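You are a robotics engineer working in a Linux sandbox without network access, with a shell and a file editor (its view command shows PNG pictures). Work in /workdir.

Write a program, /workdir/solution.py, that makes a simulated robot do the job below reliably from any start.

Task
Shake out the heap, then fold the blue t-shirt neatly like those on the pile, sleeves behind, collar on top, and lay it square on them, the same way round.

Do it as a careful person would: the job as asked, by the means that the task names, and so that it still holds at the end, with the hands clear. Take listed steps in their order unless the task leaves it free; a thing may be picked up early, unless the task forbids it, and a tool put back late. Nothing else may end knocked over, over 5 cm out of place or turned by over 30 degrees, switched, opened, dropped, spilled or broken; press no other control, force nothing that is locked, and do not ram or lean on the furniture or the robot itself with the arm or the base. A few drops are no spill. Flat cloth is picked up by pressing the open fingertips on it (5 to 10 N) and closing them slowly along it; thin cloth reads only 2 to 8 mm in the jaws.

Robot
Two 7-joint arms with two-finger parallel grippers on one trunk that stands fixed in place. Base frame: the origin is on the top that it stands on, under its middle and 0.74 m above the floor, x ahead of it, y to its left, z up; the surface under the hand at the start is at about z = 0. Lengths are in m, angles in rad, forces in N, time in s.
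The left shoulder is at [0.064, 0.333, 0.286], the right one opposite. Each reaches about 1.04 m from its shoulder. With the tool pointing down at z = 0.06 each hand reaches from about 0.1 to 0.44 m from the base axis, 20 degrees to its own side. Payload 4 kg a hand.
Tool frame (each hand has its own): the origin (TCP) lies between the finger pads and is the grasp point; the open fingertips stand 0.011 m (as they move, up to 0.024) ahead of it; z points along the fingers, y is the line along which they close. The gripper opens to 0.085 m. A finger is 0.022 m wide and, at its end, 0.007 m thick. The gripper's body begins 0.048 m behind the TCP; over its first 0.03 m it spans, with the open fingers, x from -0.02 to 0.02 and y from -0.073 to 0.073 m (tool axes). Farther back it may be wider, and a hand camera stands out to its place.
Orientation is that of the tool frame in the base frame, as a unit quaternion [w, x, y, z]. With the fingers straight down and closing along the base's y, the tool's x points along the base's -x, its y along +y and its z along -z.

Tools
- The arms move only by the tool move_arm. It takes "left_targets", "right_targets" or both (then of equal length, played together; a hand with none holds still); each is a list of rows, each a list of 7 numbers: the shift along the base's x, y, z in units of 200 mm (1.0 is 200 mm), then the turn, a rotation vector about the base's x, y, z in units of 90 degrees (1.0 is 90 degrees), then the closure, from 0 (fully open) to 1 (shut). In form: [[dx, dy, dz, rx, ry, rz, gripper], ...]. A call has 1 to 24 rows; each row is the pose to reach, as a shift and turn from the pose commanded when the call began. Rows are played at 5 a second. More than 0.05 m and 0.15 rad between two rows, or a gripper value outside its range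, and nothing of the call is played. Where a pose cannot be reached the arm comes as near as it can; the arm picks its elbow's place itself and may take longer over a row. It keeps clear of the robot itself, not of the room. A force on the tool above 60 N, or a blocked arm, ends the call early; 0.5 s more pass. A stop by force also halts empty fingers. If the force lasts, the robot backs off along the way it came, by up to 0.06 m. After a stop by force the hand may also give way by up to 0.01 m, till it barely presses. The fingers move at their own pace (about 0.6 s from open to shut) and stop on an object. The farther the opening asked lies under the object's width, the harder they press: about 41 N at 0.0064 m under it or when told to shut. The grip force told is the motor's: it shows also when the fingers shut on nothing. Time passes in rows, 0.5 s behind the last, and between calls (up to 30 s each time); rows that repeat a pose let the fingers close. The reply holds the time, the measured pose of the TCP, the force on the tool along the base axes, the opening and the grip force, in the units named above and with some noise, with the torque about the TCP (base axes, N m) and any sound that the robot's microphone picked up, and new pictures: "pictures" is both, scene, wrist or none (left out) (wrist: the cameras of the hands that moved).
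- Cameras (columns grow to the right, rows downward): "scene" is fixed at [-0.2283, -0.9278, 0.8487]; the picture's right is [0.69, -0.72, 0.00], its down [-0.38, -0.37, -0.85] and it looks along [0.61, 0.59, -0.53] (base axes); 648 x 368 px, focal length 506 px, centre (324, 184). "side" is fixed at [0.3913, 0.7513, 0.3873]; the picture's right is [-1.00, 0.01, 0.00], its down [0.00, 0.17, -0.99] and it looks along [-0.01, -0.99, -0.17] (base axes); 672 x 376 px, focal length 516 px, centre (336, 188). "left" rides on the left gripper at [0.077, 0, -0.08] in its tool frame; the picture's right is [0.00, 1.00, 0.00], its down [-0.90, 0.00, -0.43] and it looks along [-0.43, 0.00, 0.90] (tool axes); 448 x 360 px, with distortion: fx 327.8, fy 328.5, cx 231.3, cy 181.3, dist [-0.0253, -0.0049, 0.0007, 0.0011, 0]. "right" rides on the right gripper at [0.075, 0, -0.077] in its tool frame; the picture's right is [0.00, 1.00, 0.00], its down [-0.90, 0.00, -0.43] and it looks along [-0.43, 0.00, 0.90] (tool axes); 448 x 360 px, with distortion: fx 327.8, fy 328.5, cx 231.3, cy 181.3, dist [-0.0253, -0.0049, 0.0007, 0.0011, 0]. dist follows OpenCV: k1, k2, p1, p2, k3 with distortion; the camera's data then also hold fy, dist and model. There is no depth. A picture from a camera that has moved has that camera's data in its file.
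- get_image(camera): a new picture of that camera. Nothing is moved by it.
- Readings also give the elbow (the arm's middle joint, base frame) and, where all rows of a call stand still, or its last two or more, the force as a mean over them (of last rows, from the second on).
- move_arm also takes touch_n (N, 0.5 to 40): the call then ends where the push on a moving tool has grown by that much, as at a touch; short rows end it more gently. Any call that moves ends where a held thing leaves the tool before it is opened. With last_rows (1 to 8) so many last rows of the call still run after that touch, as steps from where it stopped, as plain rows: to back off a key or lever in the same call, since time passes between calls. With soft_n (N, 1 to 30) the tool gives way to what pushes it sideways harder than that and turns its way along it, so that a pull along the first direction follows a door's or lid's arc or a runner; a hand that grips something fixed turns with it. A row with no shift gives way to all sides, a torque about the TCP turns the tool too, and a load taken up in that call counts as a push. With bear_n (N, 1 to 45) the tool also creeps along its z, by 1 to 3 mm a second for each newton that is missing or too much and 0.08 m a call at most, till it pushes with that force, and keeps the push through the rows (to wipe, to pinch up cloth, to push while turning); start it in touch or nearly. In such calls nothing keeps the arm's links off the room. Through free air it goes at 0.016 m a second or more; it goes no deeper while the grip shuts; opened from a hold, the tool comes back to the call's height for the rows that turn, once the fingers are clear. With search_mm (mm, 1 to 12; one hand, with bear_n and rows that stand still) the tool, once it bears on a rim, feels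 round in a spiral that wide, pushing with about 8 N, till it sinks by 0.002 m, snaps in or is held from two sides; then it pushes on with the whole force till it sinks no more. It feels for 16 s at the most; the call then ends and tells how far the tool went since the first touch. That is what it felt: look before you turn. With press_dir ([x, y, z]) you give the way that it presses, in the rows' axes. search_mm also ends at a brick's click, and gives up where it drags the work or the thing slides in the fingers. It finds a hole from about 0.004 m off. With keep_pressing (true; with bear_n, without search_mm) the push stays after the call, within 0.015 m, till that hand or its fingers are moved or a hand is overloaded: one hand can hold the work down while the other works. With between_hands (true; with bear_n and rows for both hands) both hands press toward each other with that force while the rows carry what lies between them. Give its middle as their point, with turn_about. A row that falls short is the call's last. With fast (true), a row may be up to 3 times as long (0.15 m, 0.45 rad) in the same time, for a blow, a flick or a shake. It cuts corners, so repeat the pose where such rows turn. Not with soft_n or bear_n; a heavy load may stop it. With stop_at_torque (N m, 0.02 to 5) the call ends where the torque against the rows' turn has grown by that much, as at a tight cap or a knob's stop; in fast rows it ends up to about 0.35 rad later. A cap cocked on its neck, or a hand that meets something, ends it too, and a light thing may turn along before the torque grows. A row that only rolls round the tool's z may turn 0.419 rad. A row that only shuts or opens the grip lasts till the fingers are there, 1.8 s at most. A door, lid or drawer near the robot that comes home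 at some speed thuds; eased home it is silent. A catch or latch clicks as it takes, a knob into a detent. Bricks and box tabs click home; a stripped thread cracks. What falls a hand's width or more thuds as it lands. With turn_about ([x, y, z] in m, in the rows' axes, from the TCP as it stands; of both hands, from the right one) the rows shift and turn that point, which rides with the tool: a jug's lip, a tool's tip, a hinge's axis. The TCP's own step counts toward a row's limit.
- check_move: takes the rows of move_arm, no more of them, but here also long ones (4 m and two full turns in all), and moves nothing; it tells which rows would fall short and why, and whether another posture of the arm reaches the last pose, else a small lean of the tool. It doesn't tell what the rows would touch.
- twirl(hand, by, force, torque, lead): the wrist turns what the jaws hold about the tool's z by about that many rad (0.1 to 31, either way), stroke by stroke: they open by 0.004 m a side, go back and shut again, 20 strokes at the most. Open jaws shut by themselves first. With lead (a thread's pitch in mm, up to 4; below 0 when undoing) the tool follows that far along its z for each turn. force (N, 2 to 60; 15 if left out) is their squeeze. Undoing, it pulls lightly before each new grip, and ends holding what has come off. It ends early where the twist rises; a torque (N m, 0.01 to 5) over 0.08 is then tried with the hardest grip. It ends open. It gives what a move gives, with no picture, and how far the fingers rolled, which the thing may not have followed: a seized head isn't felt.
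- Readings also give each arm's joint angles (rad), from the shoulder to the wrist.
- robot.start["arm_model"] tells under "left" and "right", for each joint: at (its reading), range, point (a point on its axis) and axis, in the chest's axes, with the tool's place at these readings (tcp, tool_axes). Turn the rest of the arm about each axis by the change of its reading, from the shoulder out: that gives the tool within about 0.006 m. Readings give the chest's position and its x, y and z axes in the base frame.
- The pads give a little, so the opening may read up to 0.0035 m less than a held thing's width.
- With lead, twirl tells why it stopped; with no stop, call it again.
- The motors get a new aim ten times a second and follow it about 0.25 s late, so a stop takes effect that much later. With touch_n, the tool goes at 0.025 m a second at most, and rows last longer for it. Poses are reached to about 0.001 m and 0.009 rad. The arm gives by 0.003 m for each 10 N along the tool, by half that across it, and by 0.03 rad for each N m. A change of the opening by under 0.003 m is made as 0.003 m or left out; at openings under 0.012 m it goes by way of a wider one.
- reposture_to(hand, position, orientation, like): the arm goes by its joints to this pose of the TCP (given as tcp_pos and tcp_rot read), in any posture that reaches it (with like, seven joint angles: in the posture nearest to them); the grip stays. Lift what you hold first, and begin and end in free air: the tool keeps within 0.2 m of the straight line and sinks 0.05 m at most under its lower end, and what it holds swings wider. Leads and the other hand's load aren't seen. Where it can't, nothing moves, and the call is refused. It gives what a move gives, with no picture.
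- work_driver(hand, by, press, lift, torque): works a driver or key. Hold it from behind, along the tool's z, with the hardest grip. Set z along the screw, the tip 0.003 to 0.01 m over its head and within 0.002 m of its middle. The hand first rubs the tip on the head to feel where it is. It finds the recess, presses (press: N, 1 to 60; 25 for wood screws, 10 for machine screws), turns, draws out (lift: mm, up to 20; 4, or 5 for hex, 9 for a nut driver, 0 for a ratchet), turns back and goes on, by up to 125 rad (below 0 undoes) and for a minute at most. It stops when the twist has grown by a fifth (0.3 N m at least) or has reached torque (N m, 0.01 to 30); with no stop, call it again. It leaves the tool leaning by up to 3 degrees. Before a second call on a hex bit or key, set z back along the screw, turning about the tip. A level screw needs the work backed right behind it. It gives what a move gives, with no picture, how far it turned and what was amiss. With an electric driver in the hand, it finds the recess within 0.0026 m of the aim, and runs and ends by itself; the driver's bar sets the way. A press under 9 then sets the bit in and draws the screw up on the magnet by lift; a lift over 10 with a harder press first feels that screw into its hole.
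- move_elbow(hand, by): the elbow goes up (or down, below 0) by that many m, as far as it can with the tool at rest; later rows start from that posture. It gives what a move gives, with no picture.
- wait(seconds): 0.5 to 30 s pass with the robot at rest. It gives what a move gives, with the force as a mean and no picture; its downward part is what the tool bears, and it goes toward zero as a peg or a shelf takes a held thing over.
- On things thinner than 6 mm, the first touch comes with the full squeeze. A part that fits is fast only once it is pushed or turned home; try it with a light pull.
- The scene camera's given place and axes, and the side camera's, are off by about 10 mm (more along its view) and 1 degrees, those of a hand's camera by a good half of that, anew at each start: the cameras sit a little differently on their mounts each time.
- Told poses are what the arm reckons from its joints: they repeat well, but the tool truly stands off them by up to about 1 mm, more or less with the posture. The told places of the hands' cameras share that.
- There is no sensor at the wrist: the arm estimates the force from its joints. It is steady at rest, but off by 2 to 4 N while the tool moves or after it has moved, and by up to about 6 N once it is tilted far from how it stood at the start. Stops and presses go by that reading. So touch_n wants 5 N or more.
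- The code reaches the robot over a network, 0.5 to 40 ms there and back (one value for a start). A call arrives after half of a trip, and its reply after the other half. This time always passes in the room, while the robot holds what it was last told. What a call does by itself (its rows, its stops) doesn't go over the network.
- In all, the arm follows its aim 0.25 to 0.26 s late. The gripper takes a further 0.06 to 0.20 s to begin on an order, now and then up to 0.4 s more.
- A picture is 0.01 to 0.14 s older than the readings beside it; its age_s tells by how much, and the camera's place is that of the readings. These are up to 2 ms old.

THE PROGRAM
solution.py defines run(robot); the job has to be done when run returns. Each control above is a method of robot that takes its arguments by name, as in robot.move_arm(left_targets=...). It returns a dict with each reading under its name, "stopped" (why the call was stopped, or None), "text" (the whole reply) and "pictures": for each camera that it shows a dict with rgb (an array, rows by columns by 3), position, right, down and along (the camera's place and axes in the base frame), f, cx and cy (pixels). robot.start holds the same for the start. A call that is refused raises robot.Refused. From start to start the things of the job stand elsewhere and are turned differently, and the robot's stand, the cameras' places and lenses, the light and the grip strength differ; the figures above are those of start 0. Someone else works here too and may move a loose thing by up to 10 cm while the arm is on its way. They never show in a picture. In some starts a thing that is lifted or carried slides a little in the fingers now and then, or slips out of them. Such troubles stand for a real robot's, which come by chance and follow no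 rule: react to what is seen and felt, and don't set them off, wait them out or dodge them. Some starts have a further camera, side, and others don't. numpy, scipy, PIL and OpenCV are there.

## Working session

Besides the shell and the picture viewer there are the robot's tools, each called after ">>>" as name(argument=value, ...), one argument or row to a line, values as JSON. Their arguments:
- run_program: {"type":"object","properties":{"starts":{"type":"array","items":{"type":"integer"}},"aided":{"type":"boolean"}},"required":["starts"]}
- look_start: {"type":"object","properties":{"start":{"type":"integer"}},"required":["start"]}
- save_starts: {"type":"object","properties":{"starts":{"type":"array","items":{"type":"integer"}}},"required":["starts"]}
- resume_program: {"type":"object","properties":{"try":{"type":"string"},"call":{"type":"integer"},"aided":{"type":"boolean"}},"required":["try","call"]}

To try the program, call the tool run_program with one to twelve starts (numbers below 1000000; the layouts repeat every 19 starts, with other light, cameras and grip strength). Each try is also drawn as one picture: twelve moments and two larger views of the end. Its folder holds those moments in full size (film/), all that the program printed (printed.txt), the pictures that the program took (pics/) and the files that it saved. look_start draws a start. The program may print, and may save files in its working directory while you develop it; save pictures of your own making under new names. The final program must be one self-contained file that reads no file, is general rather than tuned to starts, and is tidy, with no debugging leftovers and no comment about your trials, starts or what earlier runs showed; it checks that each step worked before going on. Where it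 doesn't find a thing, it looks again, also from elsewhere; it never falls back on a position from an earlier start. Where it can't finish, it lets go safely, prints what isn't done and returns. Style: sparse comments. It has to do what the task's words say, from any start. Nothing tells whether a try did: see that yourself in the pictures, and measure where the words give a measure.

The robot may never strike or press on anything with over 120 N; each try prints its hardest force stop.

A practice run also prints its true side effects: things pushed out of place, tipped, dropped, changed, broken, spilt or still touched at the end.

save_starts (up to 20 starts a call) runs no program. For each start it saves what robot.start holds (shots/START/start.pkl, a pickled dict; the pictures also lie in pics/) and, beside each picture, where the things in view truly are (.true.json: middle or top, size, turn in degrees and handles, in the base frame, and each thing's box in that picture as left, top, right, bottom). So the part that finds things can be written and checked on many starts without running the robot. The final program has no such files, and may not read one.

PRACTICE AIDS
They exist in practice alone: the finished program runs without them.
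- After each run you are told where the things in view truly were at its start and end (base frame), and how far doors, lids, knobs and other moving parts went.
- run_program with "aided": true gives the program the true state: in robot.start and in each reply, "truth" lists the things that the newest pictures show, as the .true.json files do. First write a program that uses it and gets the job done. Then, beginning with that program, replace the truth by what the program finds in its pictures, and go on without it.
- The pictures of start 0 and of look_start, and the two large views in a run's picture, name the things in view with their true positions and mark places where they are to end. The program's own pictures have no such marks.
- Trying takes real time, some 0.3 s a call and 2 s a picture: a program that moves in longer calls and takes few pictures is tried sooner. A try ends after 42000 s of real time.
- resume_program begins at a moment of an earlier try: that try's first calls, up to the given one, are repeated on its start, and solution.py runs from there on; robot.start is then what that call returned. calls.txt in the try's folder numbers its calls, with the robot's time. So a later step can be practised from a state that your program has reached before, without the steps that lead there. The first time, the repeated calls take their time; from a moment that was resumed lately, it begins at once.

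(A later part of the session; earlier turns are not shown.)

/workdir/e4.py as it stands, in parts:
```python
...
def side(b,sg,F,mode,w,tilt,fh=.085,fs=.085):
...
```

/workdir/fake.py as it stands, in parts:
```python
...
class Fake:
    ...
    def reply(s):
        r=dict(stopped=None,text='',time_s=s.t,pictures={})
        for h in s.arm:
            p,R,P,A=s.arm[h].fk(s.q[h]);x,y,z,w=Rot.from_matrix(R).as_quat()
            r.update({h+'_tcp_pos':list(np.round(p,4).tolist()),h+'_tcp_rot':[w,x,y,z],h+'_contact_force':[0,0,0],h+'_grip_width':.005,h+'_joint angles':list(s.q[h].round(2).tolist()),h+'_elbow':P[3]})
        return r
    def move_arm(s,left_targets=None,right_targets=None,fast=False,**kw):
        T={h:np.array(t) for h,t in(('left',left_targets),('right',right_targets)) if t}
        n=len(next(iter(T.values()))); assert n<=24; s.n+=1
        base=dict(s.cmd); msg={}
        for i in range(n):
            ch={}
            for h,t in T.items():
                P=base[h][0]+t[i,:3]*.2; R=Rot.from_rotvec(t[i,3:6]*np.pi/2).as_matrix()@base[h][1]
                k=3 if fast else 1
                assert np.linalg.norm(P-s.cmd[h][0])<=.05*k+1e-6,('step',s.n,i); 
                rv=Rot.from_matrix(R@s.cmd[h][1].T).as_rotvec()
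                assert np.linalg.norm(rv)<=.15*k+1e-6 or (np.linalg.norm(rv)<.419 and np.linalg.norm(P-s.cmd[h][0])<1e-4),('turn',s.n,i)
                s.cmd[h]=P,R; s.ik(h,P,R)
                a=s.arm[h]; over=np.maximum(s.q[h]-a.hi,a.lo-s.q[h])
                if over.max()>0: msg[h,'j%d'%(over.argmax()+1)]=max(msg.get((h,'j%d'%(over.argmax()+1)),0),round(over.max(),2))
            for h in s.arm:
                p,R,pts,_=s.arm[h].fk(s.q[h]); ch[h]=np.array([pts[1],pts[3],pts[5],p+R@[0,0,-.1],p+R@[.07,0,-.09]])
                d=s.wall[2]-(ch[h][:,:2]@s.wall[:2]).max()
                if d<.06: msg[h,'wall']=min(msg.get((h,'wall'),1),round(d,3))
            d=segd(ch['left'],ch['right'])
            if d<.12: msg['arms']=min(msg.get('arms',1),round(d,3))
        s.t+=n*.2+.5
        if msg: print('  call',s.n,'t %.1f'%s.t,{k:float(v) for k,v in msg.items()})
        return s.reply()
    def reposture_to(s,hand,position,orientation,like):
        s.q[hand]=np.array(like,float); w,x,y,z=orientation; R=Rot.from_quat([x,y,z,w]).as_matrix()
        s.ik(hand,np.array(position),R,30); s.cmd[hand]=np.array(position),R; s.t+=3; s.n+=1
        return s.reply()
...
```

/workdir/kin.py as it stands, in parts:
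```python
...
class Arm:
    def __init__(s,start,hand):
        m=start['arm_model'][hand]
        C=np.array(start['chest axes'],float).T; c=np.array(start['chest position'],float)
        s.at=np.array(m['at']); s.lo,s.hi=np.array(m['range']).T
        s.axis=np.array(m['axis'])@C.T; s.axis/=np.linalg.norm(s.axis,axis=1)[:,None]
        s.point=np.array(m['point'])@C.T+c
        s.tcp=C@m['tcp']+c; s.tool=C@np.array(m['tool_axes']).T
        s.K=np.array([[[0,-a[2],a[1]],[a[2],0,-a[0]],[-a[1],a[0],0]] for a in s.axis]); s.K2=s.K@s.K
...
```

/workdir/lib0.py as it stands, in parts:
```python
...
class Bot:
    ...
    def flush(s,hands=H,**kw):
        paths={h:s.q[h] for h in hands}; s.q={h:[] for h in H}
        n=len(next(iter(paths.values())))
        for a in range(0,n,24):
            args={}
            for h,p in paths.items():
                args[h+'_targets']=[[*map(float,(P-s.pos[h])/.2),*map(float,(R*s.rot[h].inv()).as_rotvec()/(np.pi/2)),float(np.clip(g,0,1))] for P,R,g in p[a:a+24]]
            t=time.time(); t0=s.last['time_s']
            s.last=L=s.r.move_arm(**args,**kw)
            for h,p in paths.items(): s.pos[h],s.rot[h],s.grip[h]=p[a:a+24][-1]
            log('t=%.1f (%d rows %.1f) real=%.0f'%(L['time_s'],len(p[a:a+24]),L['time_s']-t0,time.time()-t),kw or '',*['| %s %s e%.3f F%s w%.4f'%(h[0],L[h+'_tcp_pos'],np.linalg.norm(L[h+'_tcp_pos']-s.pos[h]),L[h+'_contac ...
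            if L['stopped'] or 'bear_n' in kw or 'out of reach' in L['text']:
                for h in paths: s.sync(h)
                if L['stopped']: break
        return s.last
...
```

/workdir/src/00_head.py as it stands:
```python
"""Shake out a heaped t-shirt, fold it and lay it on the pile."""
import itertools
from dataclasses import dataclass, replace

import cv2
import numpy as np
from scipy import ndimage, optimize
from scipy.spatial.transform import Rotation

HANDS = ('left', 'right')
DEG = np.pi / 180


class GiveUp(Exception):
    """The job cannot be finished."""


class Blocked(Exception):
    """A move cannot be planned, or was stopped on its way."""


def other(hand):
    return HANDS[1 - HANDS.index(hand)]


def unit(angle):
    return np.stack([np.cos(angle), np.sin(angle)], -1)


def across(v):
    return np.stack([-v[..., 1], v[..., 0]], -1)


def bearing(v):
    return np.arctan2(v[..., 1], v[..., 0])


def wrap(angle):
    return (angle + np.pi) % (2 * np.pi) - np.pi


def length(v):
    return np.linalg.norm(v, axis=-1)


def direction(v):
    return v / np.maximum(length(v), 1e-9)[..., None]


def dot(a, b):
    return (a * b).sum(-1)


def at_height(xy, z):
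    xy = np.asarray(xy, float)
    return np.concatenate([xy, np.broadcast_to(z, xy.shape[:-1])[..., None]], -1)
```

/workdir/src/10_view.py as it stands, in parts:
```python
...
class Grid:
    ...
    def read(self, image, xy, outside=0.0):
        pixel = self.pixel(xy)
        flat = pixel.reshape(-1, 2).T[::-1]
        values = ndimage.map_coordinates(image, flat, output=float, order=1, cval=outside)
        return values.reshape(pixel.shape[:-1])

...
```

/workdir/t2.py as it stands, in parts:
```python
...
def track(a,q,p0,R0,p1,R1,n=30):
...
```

View /workdir/v/a.png

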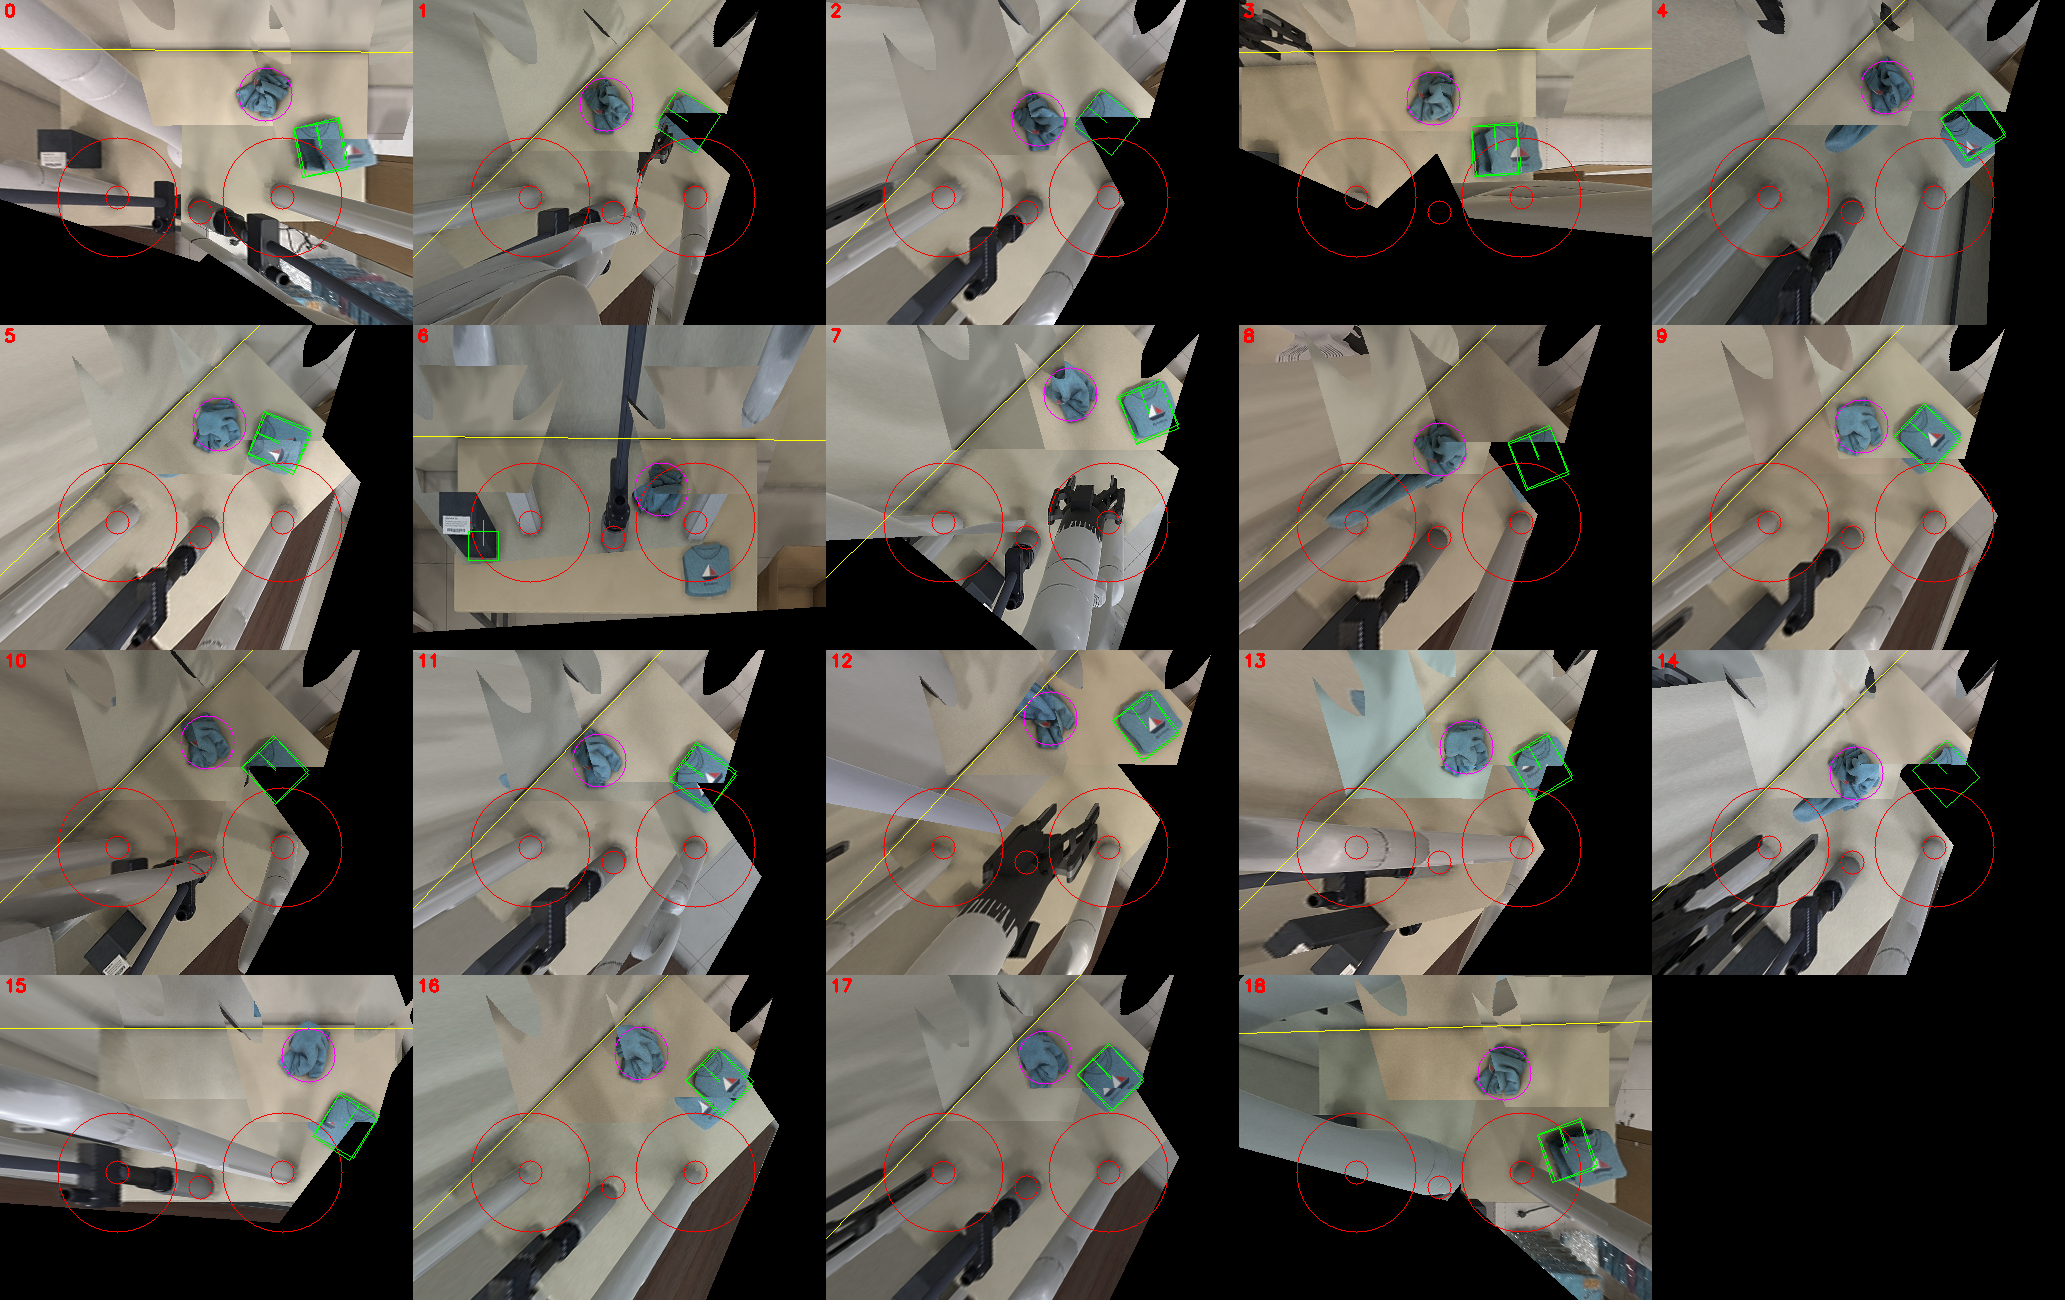

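```bash
cd /workdir; python3 -c "
import pickle,numpy as np
np.set_printoptions(precision=3,suppress=True,linewidth=150)
s=pickle.load(open('shots/0/start.pkl','rb'))
m=s['arm_model']['right']
for k in m: print(k,m[k])
for i in range(19):
    s=pickle.load(open(f'shots/{i}/start.pkl','rb'))
    print(i,np.array(s['left_joint angles']).round(1),np.array(s['left_tcp_pos']).round(2),np.array(s['right_joint angles']).round(1),np.array(s['right_tcp_pos']).round(2))
"; grep -rh -A3 "check_move" runs/00[2-5]*/printed.txt | cut -c1-600 | head
```

```text
at [-0.17366, 0.22131, 0.5236, 1.54793, -0.11205, 1.40063, -2.43665]
range [[-3.05433, 3.05433], [-2.19911, 2.19911], [-3.05433, 3.05433], [0.03491, 2.53073], [-3.05433, 3.05433], [-2.04204, 2.04204], [-3.05433, 3.05433]]
point [[0.06, -0.33, -0.1283], [0.0591, -0.3353, 0.0], [0.1035, -0.3496, 0.2053], [0.153, -0.3526, 0.4098], [0.3134, -0.4809, 0.3741], [0.3931, -0.5485, 0.3564], [0.3934, -0.5485, 0.1889]]
axis [[0.0, 0.0, 1.0], [0.1727, 0.985, 0.0], [-0.2163, 0.0379, -0.9756], [0.6301, 0.7687, -0.1098], [-0.7506, 0.6391, 0.1679], [0.6484, 0.7613, 0.0005], [-0.0015, 0.0006, 1.0]]
slides [False, False, False, False, False, False, False]
tcp [0.3936, -0.5486, 0.0469]
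tool_axes [[-1.0, 0.0005, -0.0015], [0.0005, 1.0, -0.0006], [0.0015, -0.0006, -1.0]]
0 [ 0.9  0.7  0.2  0.7 -0.1  1.8  2.4] [ 0.45 -0.08  0.37] [-0.2  0.2  0.5  1.5 -0.1  1.4 -2.4] [ 0.39 -0.55  0.33]
1 [ 0.2  0.1 -0.4  1.5  0.   1.5  2.5] [0.35 0.14 0.37] [-0.4  0.6 -1.1  1.4  0.5  1.4  2.4] [ 0.5  -0.22  0.29]
2 [ 0.4  0.  -0.2  1.6  0.   1.5  2.6] [0.34 0.17 0.37] [-0.5  0.5 -1.2  1.5  0.5  1.5  2.5] [ 0.48 -0.25  0.31]
3 [-0.3  0.4 -1.1  1.4  0.3  1.5  2.4] [0.43 0.16 0.35] [-0.6  0.6 -1.2  1.5  0.5  1.4  2.4] [ 0.48 -0.26  0.29]
4 [ 0.5  0.4 -0.2  1.1  0.1  1.6  2.5] [0.46 0.06 0.37] [ 0.6  0.5  1.2  1.6 -0.5  1.4 -2.5] [ 0.5  -0.39  0.27]
5 [ 0.3  0.2 -0.4  1.5  0.1  1.5  2.5] [0.36 0.11 0.37] [-0.5  0.5 -1.1  1.4  0.5  1.5  2.5] [ 0.49 -0.24  0.31]
6 [-0.9  0.1 -0.   1.9  0.   1.2 -2.3] [0.28 0.56 0.27] [-1.6 -0.4 -1.   2.1 -0.4  1.3 -2.3] [ 0.27 -0.37  0.27]
7 [ 0.5  0.5 -0.2  1.   0.1  1.6  2.4] [0.46 0.03 0.37] [-0.8  0.6 -1.5  1.6  0.6  1.5  2.4] [ 0.45 -0.3   0.31]
8 [ 0.3  0.2 -0.4  1.5  0.1  1.5  2.4] [0.36 0.11 0.37] [-0.4  0.4 -0.9  1.4  0.3  1.4  2.6] [ 0.48 -0.25  0.32]
9 [ 0.3  0.2 -0.4  1.5  0.1  1.5  2.4] [0.36 0.11 0.37] [-0.2  0.3 -0.7  1.6  0.2  1.4  2.6] [ 0.42 -0.19  0.33]
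10 [ 0.2  0.1 -0.4  1.5  0.1  1.5  2.5] [0.35 0.13 0.37] [-0.5  0.5 -1.2  1.5  0.5  1.5  2.5] [ 0.48 -0.25  0.31]
11 [ 0.2  0.1 -0.5  1.5  0.1  1.5  2.5] [0.35 0.13 0.37] [-0.3  0.3 -1.   1.5  0.3  1.4  2.5] [ 0.42 -0.18  0.34]
12 [ 0.3  0.4 -0.4  1.4  0.2  1.4  2.5] [0.45 0.09 0.3 ] [ 0.6  0.5  1.2  1.6 -0.5  1.3 -2.6] [ 0.49 -0.38  0.27]
13 [ 0.3  0.2 -0.4  1.5  0.1  1.5  2.4] [0.36 0.11 0.37] [-0.4  0.4 -0.9  1.4  0.3  1.4  2.6] [ 0.49 -0.24  0.32]
14 [ 0.3  0.2 -0.4  1.5  0.1  1.4  2.4] [0.36 0.11 0.35] [-0.4  0.5 -0.9  1.5  0.4  1.3  2.6] [ 0.49 -0.23  0.27]
15 [ 0.6  0.6 -0.2  0.8  0.1  1.7  2.3] [ 0.46 -0.04  0.37] [-0.   0.   0.4  1.8 -0.   1.3 -2.7] [ 0.36 -0.45  0.33]
16 [ 0.4  0.2 -0.4  1.5  0.1  1.5  2.4] [0.36 0.1  0.37] [-0.8  0.7 -1.5  1.7  0.7  1.5  2.3] [ 0.46 -0.29  0.27]
17 [ 0.4  0.2 -0.3  1.5  0.1  1.4  2.4] [0.37 0.08 0.33] [-0.4  0.6 -1.1  1.5  0.5  1.4  2.4] [ 0.5  -0.22  0.29]
18 [ 0.8  0.6  0.1  0.8 -0.1  1.7  2.4] [ 0.46 -0.06  0.37] [ 0.2  0.3  0.7  1.7 -0.2  1.2 -2.6] [ 0.42 -0.48  0.28]
```

```bash
cd /workdir; cat > src/20_arms.py <<'E'
# ---------------------------------------------------------------- arms
# A pose is [x, y, z, yaw, pitch, roll, opening]. The place is that of the fingertips, yaw is the
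# bearing of the camera's side of the hand, and pitch leans the wrist toward that side.

WIDEST = 0.085
HAND_SPHERES = np.array([
    [0, 0, -0.26, 0.047], [0, 0, -0.21, 0.047], [0, 0, -0.16, 0.047], [0.055, 0, -0.16, 0.033],
    [0, 0, -0.11, 0.042], [0.083, 0, -0.09, 0.028], [-0.05, 0, -0.1, 0.022],
    [0, 0.038, -0.06, 0.026], [0, -0.038, -0.06, 0.026], [0, 0.008, -0.005, 0.014], [0, -0.008, -0.005, 0.014]])
SPREAD = np.array([0, 0, 0, 0, 0, 0, 0, 0.12, -0.12, 0.5, -0.5])
RADII = np.concatenate([[0.06, 0.065, 0.075, 0.065, 0.055, 0.055], HAND_SPHERES[:, 3]])
MARGIN = 0.012
TOLERABLE = 4.0


def tip_length(opening):
    return 0.024 - 0.013 * (opening / WIDEST) ** 2.6


def tool_axes(pose):
    cy, cp, cr = np.moveaxis(np.cos(pose[..., 3:6]), -1, 0)
    sy, sp, sr = np.moveaxis(np.sin(pose[..., 3:6]), -1, 0)
    return np.stack([cy * cp, sy * cp, -sp,
                     sy * cr - cy * sp * sr, -sy * sp * sr - cy * cr, -cp * sr,
                     -cy * sp * cr - sy * sr, cy * sr - sy * sp * cr, -cp * cr], -1).reshape(cy.shape + (3, 3))


def tool_point(pose):
    return pose[..., :3] - tip_length(pose[..., 6:]) * tool_axes(pose)[..., 2, :]


def make_poses(xy, z, closing, lean=(0.0, 0.0), opening=0.0):
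    """Poses whose jaws close along the bearing `closing`, the wrist leaning along the vector `lean`."""
    xy, lean = np.asarray(xy, float), np.asarray(lean, float)
    yaw = np.asarray(closing) + np.pi / 2
    parts = xy[..., 0], xy[..., 1], z, yaw, dot(lean, unit(yaw)), dot(lean, unit(np.asarray(closing))), opening
    return np.stack(np.broadcast_arrays(*parts), -1)


def raised(pose, by, opening=None):
    pose = pose + np.multiply.outer(by, np.eye(7)[2])
    if opening is not None:
        pose[..., 6] = opening
    return pose


def efforts(path):
    """How many plain rows each step of a path takes."""
    turns = Rotation.from_matrix(tool_axes(path))
    return np.maximum(length(np.diff(tool_point(path), axis=0)) / 0.047, (turns[1:].inv() * turns[:-1]).magnitude() / 0.142)


def excess(value):
    return (np.maximum(value, 0) / 0.003) ** 2


class Arm:
    """One arm, reckoned with its elbow up."""

    def __init__(self, start, hand):
        model = start['arm_model'][hand]
        points = np.array(model['point']) @ np.array(start['chest axes']) + start['chest position']
        self.base = points[0, :2]
        self.shoulder = np.append(self.base, points[1, 2])
        self.upper, self.fore = length(points[3] - points[1]), length(points[5] - points[3])
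        self.hand = length(np.array(model['tcp']) - model['point'][5])
        self.sense = np.sign(model['axis'][0][2])
        self.limits = np.array(model['range'])[:, 1]

    def skeleton(self, pose):
        axes = tool_axes(pose)
        tcp = pose[..., :3] - tip_length(pose[..., 6:]) * axes[..., 2, :]
        wrist = tcp - self.hand * axes[..., 2, :]
        span = length(wrist - self.shoulder)[..., None]
        along = (wrist - self.shoulder) / span
        out = np.minimum((span ** 2 + self.upper ** 2 - self.fore ** 2) / (2 * span), self.upper)
        up = direction(np.eye(3)[2] - along * along[..., 2:])
        return axes, tcp, wrist, self.shoulder + out * along + np.sqrt(self.upper ** 2 - out ** 2) * up

    def azimuth(self, pose):
        return bearing(self.skeleton(pose)[2][..., :2] - self.base)

    def body(self, pose):
        """Centres of the spheres that cover the arm, and how far it is beyond its joints' limits."""
        axes, tcp, wrist, elbow = self.skeleton(pose)
        local = HAND_SPHERES[:, :3] + (SPREAD * pose[..., 6:])[..., None] * np.eye(3)[1]
        links = [elbow + k * (self.shoulder - elbow) for k in (0.55, 0.25)] + \
                [elbow + k * (wrist - elbow) for k in (0, 0.33, 0.66, 1)]
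        centres = np.concatenate([np.stack(links, -2), tcp[..., None, :] + local @ axes], -2)
        span, azimuth = length(wrist - self.shoulder), bearing(wrist[..., :2] - self.base)
        bend = np.arccos(np.clip(dot(direction(wrist - elbow), axes[..., 2, :]), -1, 1))
        beyond = (0.262 - span, span - (self.upper + self.fore - 0.02), 0.16 - length(wrist[..., :2] - self.base),
                  0.1 * (bend - self.limits[5] + 0.1), 0.1 * (np.abs(azimuth) - self.limits[0] + 0.04),
                  0.1 * (np.abs(pose[..., 3] - azimuth) - self.limits[6] + 0.25))
        return centres, sum(map(excess, beyond))

    def joints(self, pose):
        axes, _, wrist, elbow = self.skeleton(pose)
        azimuth = self.azimuth(pose)
        slopes = [np.arctan2(v[:2] @ unit(azimuth), v[2]) for v in (elbow - self.shoulder, wrist - elbow, axes[2])]
        return np.array([self.sense * azimuth, slopes[0], 0, wrap(slopes[1] - slopes[0]), 0,
                         wrap(slopes[2] - slopes[1]), self.sense * (pose[3] - azimuth)])

    def untwisted(self, poses):
        return poses - np.eye(7)[3] * 2 * np.pi * np.round(np.mean(poses[..., 3] - self.azimuth(poses)) / (2 * np.pi))

    def swing(self, start, end, shares):
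        """Poses between two others, round the arm's base."""
        poses = start + shares[:, None] * (end - start)
        ends = np.array([start[:2], end[:2]]) - self.base
        azimuths = self.azimuth(np.array([start, end]))
        angles = np.interp(shares, (0, 1), azimuths + wrap(bearing(ends) - azimuths))
        poses[:, :2] = self.base + np.interp(shares, (0, 1), length(ends))[:, None] * unit(angles)
        return poses


@dataclass
class Plan:
    paths: np.ndarray
    hands: tuple
    strain: float
    cost: float

    @property
    def feasible(self):
        return self.strain < TOLERABLE

    def part(self, frames):
        return {hand: self.paths[HANDS.index(hand), frames] for hand in self.hands}


class Planner:
    """Keeps the arms off the wall, the things on the table and each other."""

    def __init__(self, start):
        self.arms = {hand: Arm(start, hand) for hand in HANDS}
        self.wall = None
        # Upright cylinders [x, y, radius, top]: the arms' columns, then the mast between them.
        self.posts = np.array([[*arm.base, 0.05, 0.34] for arm in self.arms.values()] +
                              [[0, 0, 0.052, 0.06], [0.045, 0, 0.04, 0.11], [-0.025, 0, 0.04, 0.25], [-0.085, 0, 0.055, 1.0]])
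        self.rest = {}

    def alone(self, hand, poses):
        centres, strain = self.arms[hand].body(poses)
        radii = RADII + MARGIN
        strain = strain + excess(centres[..., :2] @ self.wall[0] + radii - self.wall[1]).sum(-1)
        strain = strain + excess(RADII[6:-2] + 0.005 - centres[..., 6:-2, 2]).sum(-1)
        x, y, z = np.moveaxis(centres[..., 5:, None, :], -1, 0)
        beside = np.hypot(x - self.posts[:, 0], y - self.posts[:, 1]) - self.posts[:, 2]
        gaps = np.maximum(beside, z - self.posts[:, 3]).min(-1)
        return centres, strain + excess(radii[5:] - gaps).sum(-1)

    def together(self, paths):
        (left, first), (right, second) = (self.alone(hand, path) for hand, path in zip(HANDS, paths))
        squares = dot(left, left)[..., None] + dot(right, right)[..., None, :] - 2 * left @ np.swapaxes(right, -1, -2)
        gaps = np.sqrt(np.maximum(squares, 0)) - RADII - RADII[:, None]
        return first + second + excess(MARGIN + 0.008 - gaps).sum((-1, -2))

    def relax(self, paths, slack, hands, stiffness=4.0):
        """Bend both arms' paths, as far as their slack allows, till they keep clear."""
        free = np.argwhere(slack.any(1))
        probes = np.zeros((2, len(free) + 1, 1, 7))
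        probes[free[:, 0], np.arange(len(free)) + 1, 0, free[:, 1]] = 1e-5
        scale = slack / np.maximum(slack.max(1, keepdims=True), 1e-9)

        def cost(flat):
            bends = flat.reshape(slack.shape)
            strains = self.together((paths + bends * slack)[:, None] + probes)
            slope = np.zeros(slack.shape)
            slope[free[:, 0], :, free[:, 1]] = (strains[1:] - strains[0]) / 1e-5
            steps = np.diff(bends * scale, axis=1)
            slope = slope * slack + 2 * bends - 2 * stiffness * scale * np.diff(steps, axis=1, prepend=0, append=0)
            return strains[0].sum() + (bends ** 2).sum() + stiffness * (steps ** 2).sum(), slope.ravel()

        result = optimize.minimize(cost, np.zeros(slack.size), jac=True, method='L-BFGS-B',
                                   options=dict(maxfun=90, ftol=1e-4))
        paths = paths + result.x.reshape(slack.shape) * slack
        return Plan(paths, tuple(hands), self.together(paths).max(), result.fun / paths.shape[1])

    def grips(self, hand, track):
        """The two ways round in which a hand can follow a track."""
        flipped = track * [1, 1, 1, 1, -1, -1, 1] + np.eye(7)[3] * np.pi
        return np.array([self.arms[hand].untwisted(poses) for poses in (track, flipped)])

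    def plan(self, tracks, hands=None, tries=3):
        """Share one or two tracks, which begin at a pinch, between the hands."""
        frames = len(tracks[0])
        options = []
        for chosen in [hands] if hands else itertools.permutations(HANDS, len(tracks)):
            ways = {hand: self.grips(hand, track) for hand, track in zip(chosen, tracks)}
            for pair in itertools.product(*(ways[h] if h in ways else [np.tile(self.rest[h], (frames, 1))] for h in HANDS)):
                options.append((np.sqrt(self.together(np.array(pair))).sum(), np.array(pair), chosen))
        plans = []
        for _, paths, chosen in sorted(options, key=lambda option: option[0])[:tries]:
            slack = np.zeros(paths.shape)
            for hand in chosen:
                slack[HANDS.index(hand), :, 3:6] = 12 * DEG
                slack[HANDS.index(hand), 0, 3:6] = 8 * DEG, 10 * DEG, 0
            plans.append(self.relax(paths, slack, chosen))
            if plans[-1].cost < 0.3:
                break
        return min(plans, key=lambda plan: plan.cost)

    def route(self, starts, ends):
        """A way through free air for both hands, at once or one after the other."""
        rows = max(efforts(self.arms[hand].swing(start, end, np.linspace(0, 1, 7))).sum()
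                   for hand, start, end in zip(HANDS, starts, ends))
        plans = []
        for delays in ((0, 0), (0, 1), (1, 0)):
            clock = np.linspace(0, 1 + max(delays), int(rows * (1 + max(delays))) + 4)
            paths = np.array([self.arms[hand].swing(start, end, np.clip(clock - delay, 0, 1))
                              for hand, start, end, delay in zip(HANDS, starts, ends, delays)])
            paths[:, 1:-1, 2] = np.maximum(paths[:, 1:-1, 2], np.minimum(
                0.2, np.minimum(starts[:, 2:3] + 0.04 * np.arange(1, len(clock) - 1),
                                ends[:, 2:3] + 0.04 * np.arange(len(clock) - 2, 0, -1))))
            slack = np.zeros(paths.shape)
            slack[:, 1:-1, :6] = 0.08, 0.08, 0.015, 0.5, 0.3, 0.3
            plans.append(self.relax(paths, slack, HANDS, stiffness=25.0))
            if plans[-1].feasible:
                break
        return min(plans, key=lambda plan: plan.strain)

    def choose_rests(self, work):
        """Poses in which each hand waits, clear of the work."""
        for hand, arm in self.arms.items():
            toward = bearing(work - arm.base)
            turn, radius, z, pitch = (a.ravel() for a in np.meshgrid(
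                np.arange(-100, 101, 10) * DEG, (0.2, 0.25, 0.3), (0.22, 0.3, 0.38), (-0.3, 0, 0.3)))
            xy = arm.base + radius[:, None] * unit(toward + turn)
            poses = np.column_stack([xy, z, toward + turn, pitch, 0 * z, 0 * z])
            centres, strain = self.alone(hand, poses)
            nearness = np.maximum(0.42 - length(centres[..., :2] - work).min(-1), 0)
            room = np.maximum((centres[..., :2] @ self.wall[0] + RADII).max(-1) + 0.05 - self.wall[1], 0)
            between = np.maximum(0.4 - length(xy - self.arms[other(hand)].base), 0)
            self.rest[hand] = poses[np.argmin(strain + 30 * (nearness + room + between) + np.abs(turn) + np.abs(pitch))]


class Body:
    """Drives the robot and keeps the poses that it was last told."""

    def __init__(self, robot):
        self.robot, self.reading = robot, robot.start
        self.planner = Planner(robot.start)
        self.pose = {hand: self.measured(hand, self.width(hand)) for hand in HANDS}

    def width(self, hand):
        return float(np.clip(self.reading[hand + '_grip_width'], 0, WIDEST))

    def measured(self, hand, opening):
        turn = Rotation.from_quat(np.roll(self.reading[hand + '_tcp_rot'], -1))
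        tips = self.reading[hand + '_tcp_pos'] + turn.apply([0, 0, tip_length(opening)])
        angles = (turn * Rotation.from_euler('x', np.pi)).as_euler('ZYX')
        return self.planner.arms[hand].untwisted(np.array([*tips, *angles, opening]))

    def play(self, paths, fast=False, **options):
        """Move hands through poses, together; tell why they stopped, if they did."""
        paths = {hand: np.vstack([self.pose[hand], path]) for hand, path in paths.items()}
        counts = np.ceil(np.max([efforts(path) for path in paths.values()], 0) / (3 if fast else 1) + 1e-6).astype(int)
        clock = np.concatenate([k + np.arange(1, n + 1) / n for k, n in enumerate(counts)])
        rows = {hand: np.column_stack([np.interp(clock, np.arange(len(path)), c) for c in path.T])
                for hand, path in paths.items()}
        if fast:
            options['fast'] = True
        for first in range(0, len(clock), 24):
            batch = {hand: poses[first:first + 24] for hand, poses in rows.items()}
            self.reading = self.robot.move_arm(**{hand + '_targets': self.targets(hand, poses)
                                                  for hand, poses in batch.items()}, **options)
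            trouble = self.reading['stopped'] or ('out of reach' if 'out of reach' in self.reading['text'] else None)
            for hand, poses in batch.items():
                self.pose[hand] = self.measured(hand, poses[-1, 6]) if trouble else poses[-1]
            if trouble:
                return trouble
        return None

    def targets(self, hand, poses):
        turns = Rotation.from_matrix(np.swapaxes(tool_axes(poses), 1, 2) @ tool_axes(self.pose[hand]))
        return np.column_stack([(tool_point(poses) - tool_point(self.pose[hand])) / 0.2,
                                turns.as_rotvec() / (np.pi / 2), np.clip(1 - poses[:, 6] / WIDEST, 0, 1)]).tolist()

    def move(self, paths, **options):
        trouble = self.play(paths, **options)
        if trouble:
            raise Blocked(trouble)

    def travel(self, goals):
        """Go through free air; a hand with no goal goes to its rest."""
        starts = np.array([self.pose[hand] for hand in HANDS])
        ends = np.array([goals.get(hand, self.planner.rest[hand]) for hand in HANDS])
        plan = self.planner.route(starts, ends)
        if plan.strain > 4 * TOLERABLE + self.planner.together(np.stack([starts, ends], 1)).max():
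            raise Blocked('no free way')
        self.move(plan.part(slice(1, None)))
        for hand in HANDS:
            self.straighten(hand)

    def straighten(self, hand):
        """Bring an elbow that has drifted aside back up."""
        arm, pose = self.planner.arms[hand], self.pose[hand]
        joints = arm.joints(pose)
        if np.abs(joints - self.reading[hand + '_joint angles'])[[0, 2]].max() > 0.6:
            quaternion = np.roll(Rotation.from_matrix(tool_axes(pose).T).as_quat(), 1)
            self.reading = self.robot.reposture_to(hand=hand, position=tool_point(pose).tolist(),
                                                   orientation=quaternion.tolist(), like=joints.tolist())
        elif length(arm.skeleton(pose)[3] - self.reading[hand + '_elbow']) > 0.045:
            self.reading = self.robot.move_elbow(hand=hand, by=0.1)


E
cat > src/dev.py <<'E'
import os, time, pickle
SID = int(os.environ.get('SID') or os.getcwd().split('start')[-1].split('_')[0])
np.set_printoptions(precision=3, suppress=True, linewidth=250)
def log(*a): print(*a, file=open('log.txt', 'a'))
class Spy:
    def __init__(s, robot):
        s.robot, s.start, s.Refused, s.t, s.shots, s.last, s.n, s.name = robot, robot.start, robot.Refused, 0, [], robot.start, 0, ''
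        s.planner = Planner(robot.start); s.calls = []
    def __getattr__(s, name):
        def call(**kw):
            t = time.time()
            try: r = getattr(s.robot, name)(**kw)
            except s.Refused as e:
                log('REFUSED', name, e); raise
            s.n += 1
            if name == 'get_image':
                s.shots.append(dict(cam=kw['camera'], name=s.name, pic=r['pictures'][kw['camera']], truth=r.get('truth'), read=s.last, n=s.n))
                pickle.dump(s.shots, open('log.pkl', 'wb')); return r
            if name == 'check_move':
                log('check', r['text']); return r
            s.last = {k: v for k, v in r.items() if k != 'pictures'}
            s.calls.append((name, kw, s.last)); pickle.dump(s.calls, open('calls.pkl', 'wb'))
            rows = len(kw.get('left_targets') or kw.get('right_targets') or [])
            out = []
            for h in HANDS:
                if h + '_targets' in kw or kw.get('hand') == h:
                    out.append('| %s %s F%s w%.4f q%s' % (h[0], np.array(r[h + '_tcp_pos']), np.round(r[h + '_contact_force']).astype(int), r[h + '_grip_width'], np.round(r[h + '_joint angles'], 1)))
            log('#%d t=%.1f %s r%d %.1fs/%.0f' % (s.n, r['time_s'], name[:9], rows, r['time_s'] - s.t, time.time() - t), *[k for k in kw if k in ('fast', 'touch_n')], *out, r['stopped'] or '',
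                *[l for l in r['text'].split('\n') if not l.startswith(('left_', 'right_', 'chest', 'time', 'left joints allow', 'right joints allow'))])
            s.t = r['time_s']; return r
        return call
E
cat > t5.py <<'E'
import pickle,time
exec(open('src/00_head.py').read()+open('src/10_view.py').read()+open('src/20_arms.py').read())
np.set_printoptions(precision=2,suppress=True,linewidth=200)
W=pickle.load(open('walls.pkl','rb'))
for i in (0,1,6):
    s=pickle.load(open(f'shots/{i}/start.pkl','rb'))
    class R: start=s
    b=Body(R); P=b.planner; P.wall=W[i]
    for h in HANDS: print(h,b.pose[h],P.arms[h].joints(b.pose[h]),np.array(s[h+'_joint angles']),P.arms[h].skeleton(b.pose[h])[3],s[h+'_elbow'],P.alone(h,b.pose[h])[1])
    P.choose_rests(np.array({0:[.38,0],1:[.3,0],6:[.22,0]}[i])); print(P.rest)
    t=time.time(); r=P.route(np.array([b.pose[h] for h in HANDS]),np.array([P.rest[h] for h in HANDS])); print(r.strain,r.cost,r.paths.shape,time.time()-t)
E
python3 t5.py
```

```text
left [ 0.45 -0.08  0.36 -3.14  0.   -0.    0.09] [0.8  0.66 0.   0.71 0.   1.77 2.34] [ 0.86  0.66  0.17  0.71 -0.11  1.78  2.39] [0.24 0.14 0.62] [0.232, 0.1368, 0.6179] 0.0
right [ 0.39 -0.55  0.32 -3.14  0.   -0.    0.09] [-0.58  0.21  0.    1.53  0.    1.39 -2.56] [-0.17  0.22  0.52  1.55 -0.11  1.4  -2.44] [ 0.13 -0.38  0.7 ] [0.1529, -0.3531, 0.6962] 0.0
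{'left': array([0.33, 0.45, 0.22, 0.42, 0.  , 0.  , 0.  ]), 'right': array([ 0.33, -0.45,  0.22, -0.42,  0.  ,  0.  ,  0.  ])}
0.0 0.0 (2, 29, 7) 0.009303569793701172
left [ 0.35  0.14  0.36 -3.14  0.   -0.    0.09] [0.59 0.08 0.   1.56 0.   1.5  2.55] [ 0.18  0.1  -0.45  1.54  0.04  1.5   2.51] [0.09 0.31 0.71] [0.1021, 0.3279, 0.705] 0.0
right [ 0.5  -0.22  0.28  3.14  0.   -0.    0.09] [0.25 0.36 0.   1.46 0.   1.32 2.89] [-0.39  0.57 -1.08  1.44  0.5   1.43  2.44] [ 0.2  -0.29  0.68] [0.2632, -0.422, 0.6431] 8.161765139475746
{'left': array([-0.15,  0.11,  0.22, -2.34,  0.  ,  0.  ,  0.  ]), 'right': array([ 0.33, -0.46,  0.22, -0.45,  0.  ,  0.  ,  0.  ])}
8.161765139475746 1.025215841810091 (2, 29, 7) 1.9356513023376465
left [ 0.28  0.56  0.26  3.14  0.   -0.    0.09] [-0.81  0.07  0.    1.91  0.    1.16 -2.33] [-0.85  0.07 -0.04  1.91  0.    1.16 -2.33] [0.08 0.35 0.71] [0.0761, 0.3561, 0.7061] 0.0
right [ 0.27 -0.37  0.26 -3.14  0.   -0.    0.09] [-0.19 -0.18  0.    2.14  0.    1.18 -2.95] [-1.65 -0.43 -0.95  2.12 -0.36  1.3  -2.3 ] [-0.01 -0.32  0.7 ] [0.0659, -0.1498, 0.6661] 24.84151087149225
{'left': array([-0.18,  0.15,  0.22, -2.52,  0.  ,  0.  ,  0.  ]), 'right': array([-0.18, -0.15,  0.22,  2.52,  0.  ,  0.  ,  0.  ])}
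24.84151087149225 1.5838562115029915 (2, 43, 7) 2.0792787075042725
```

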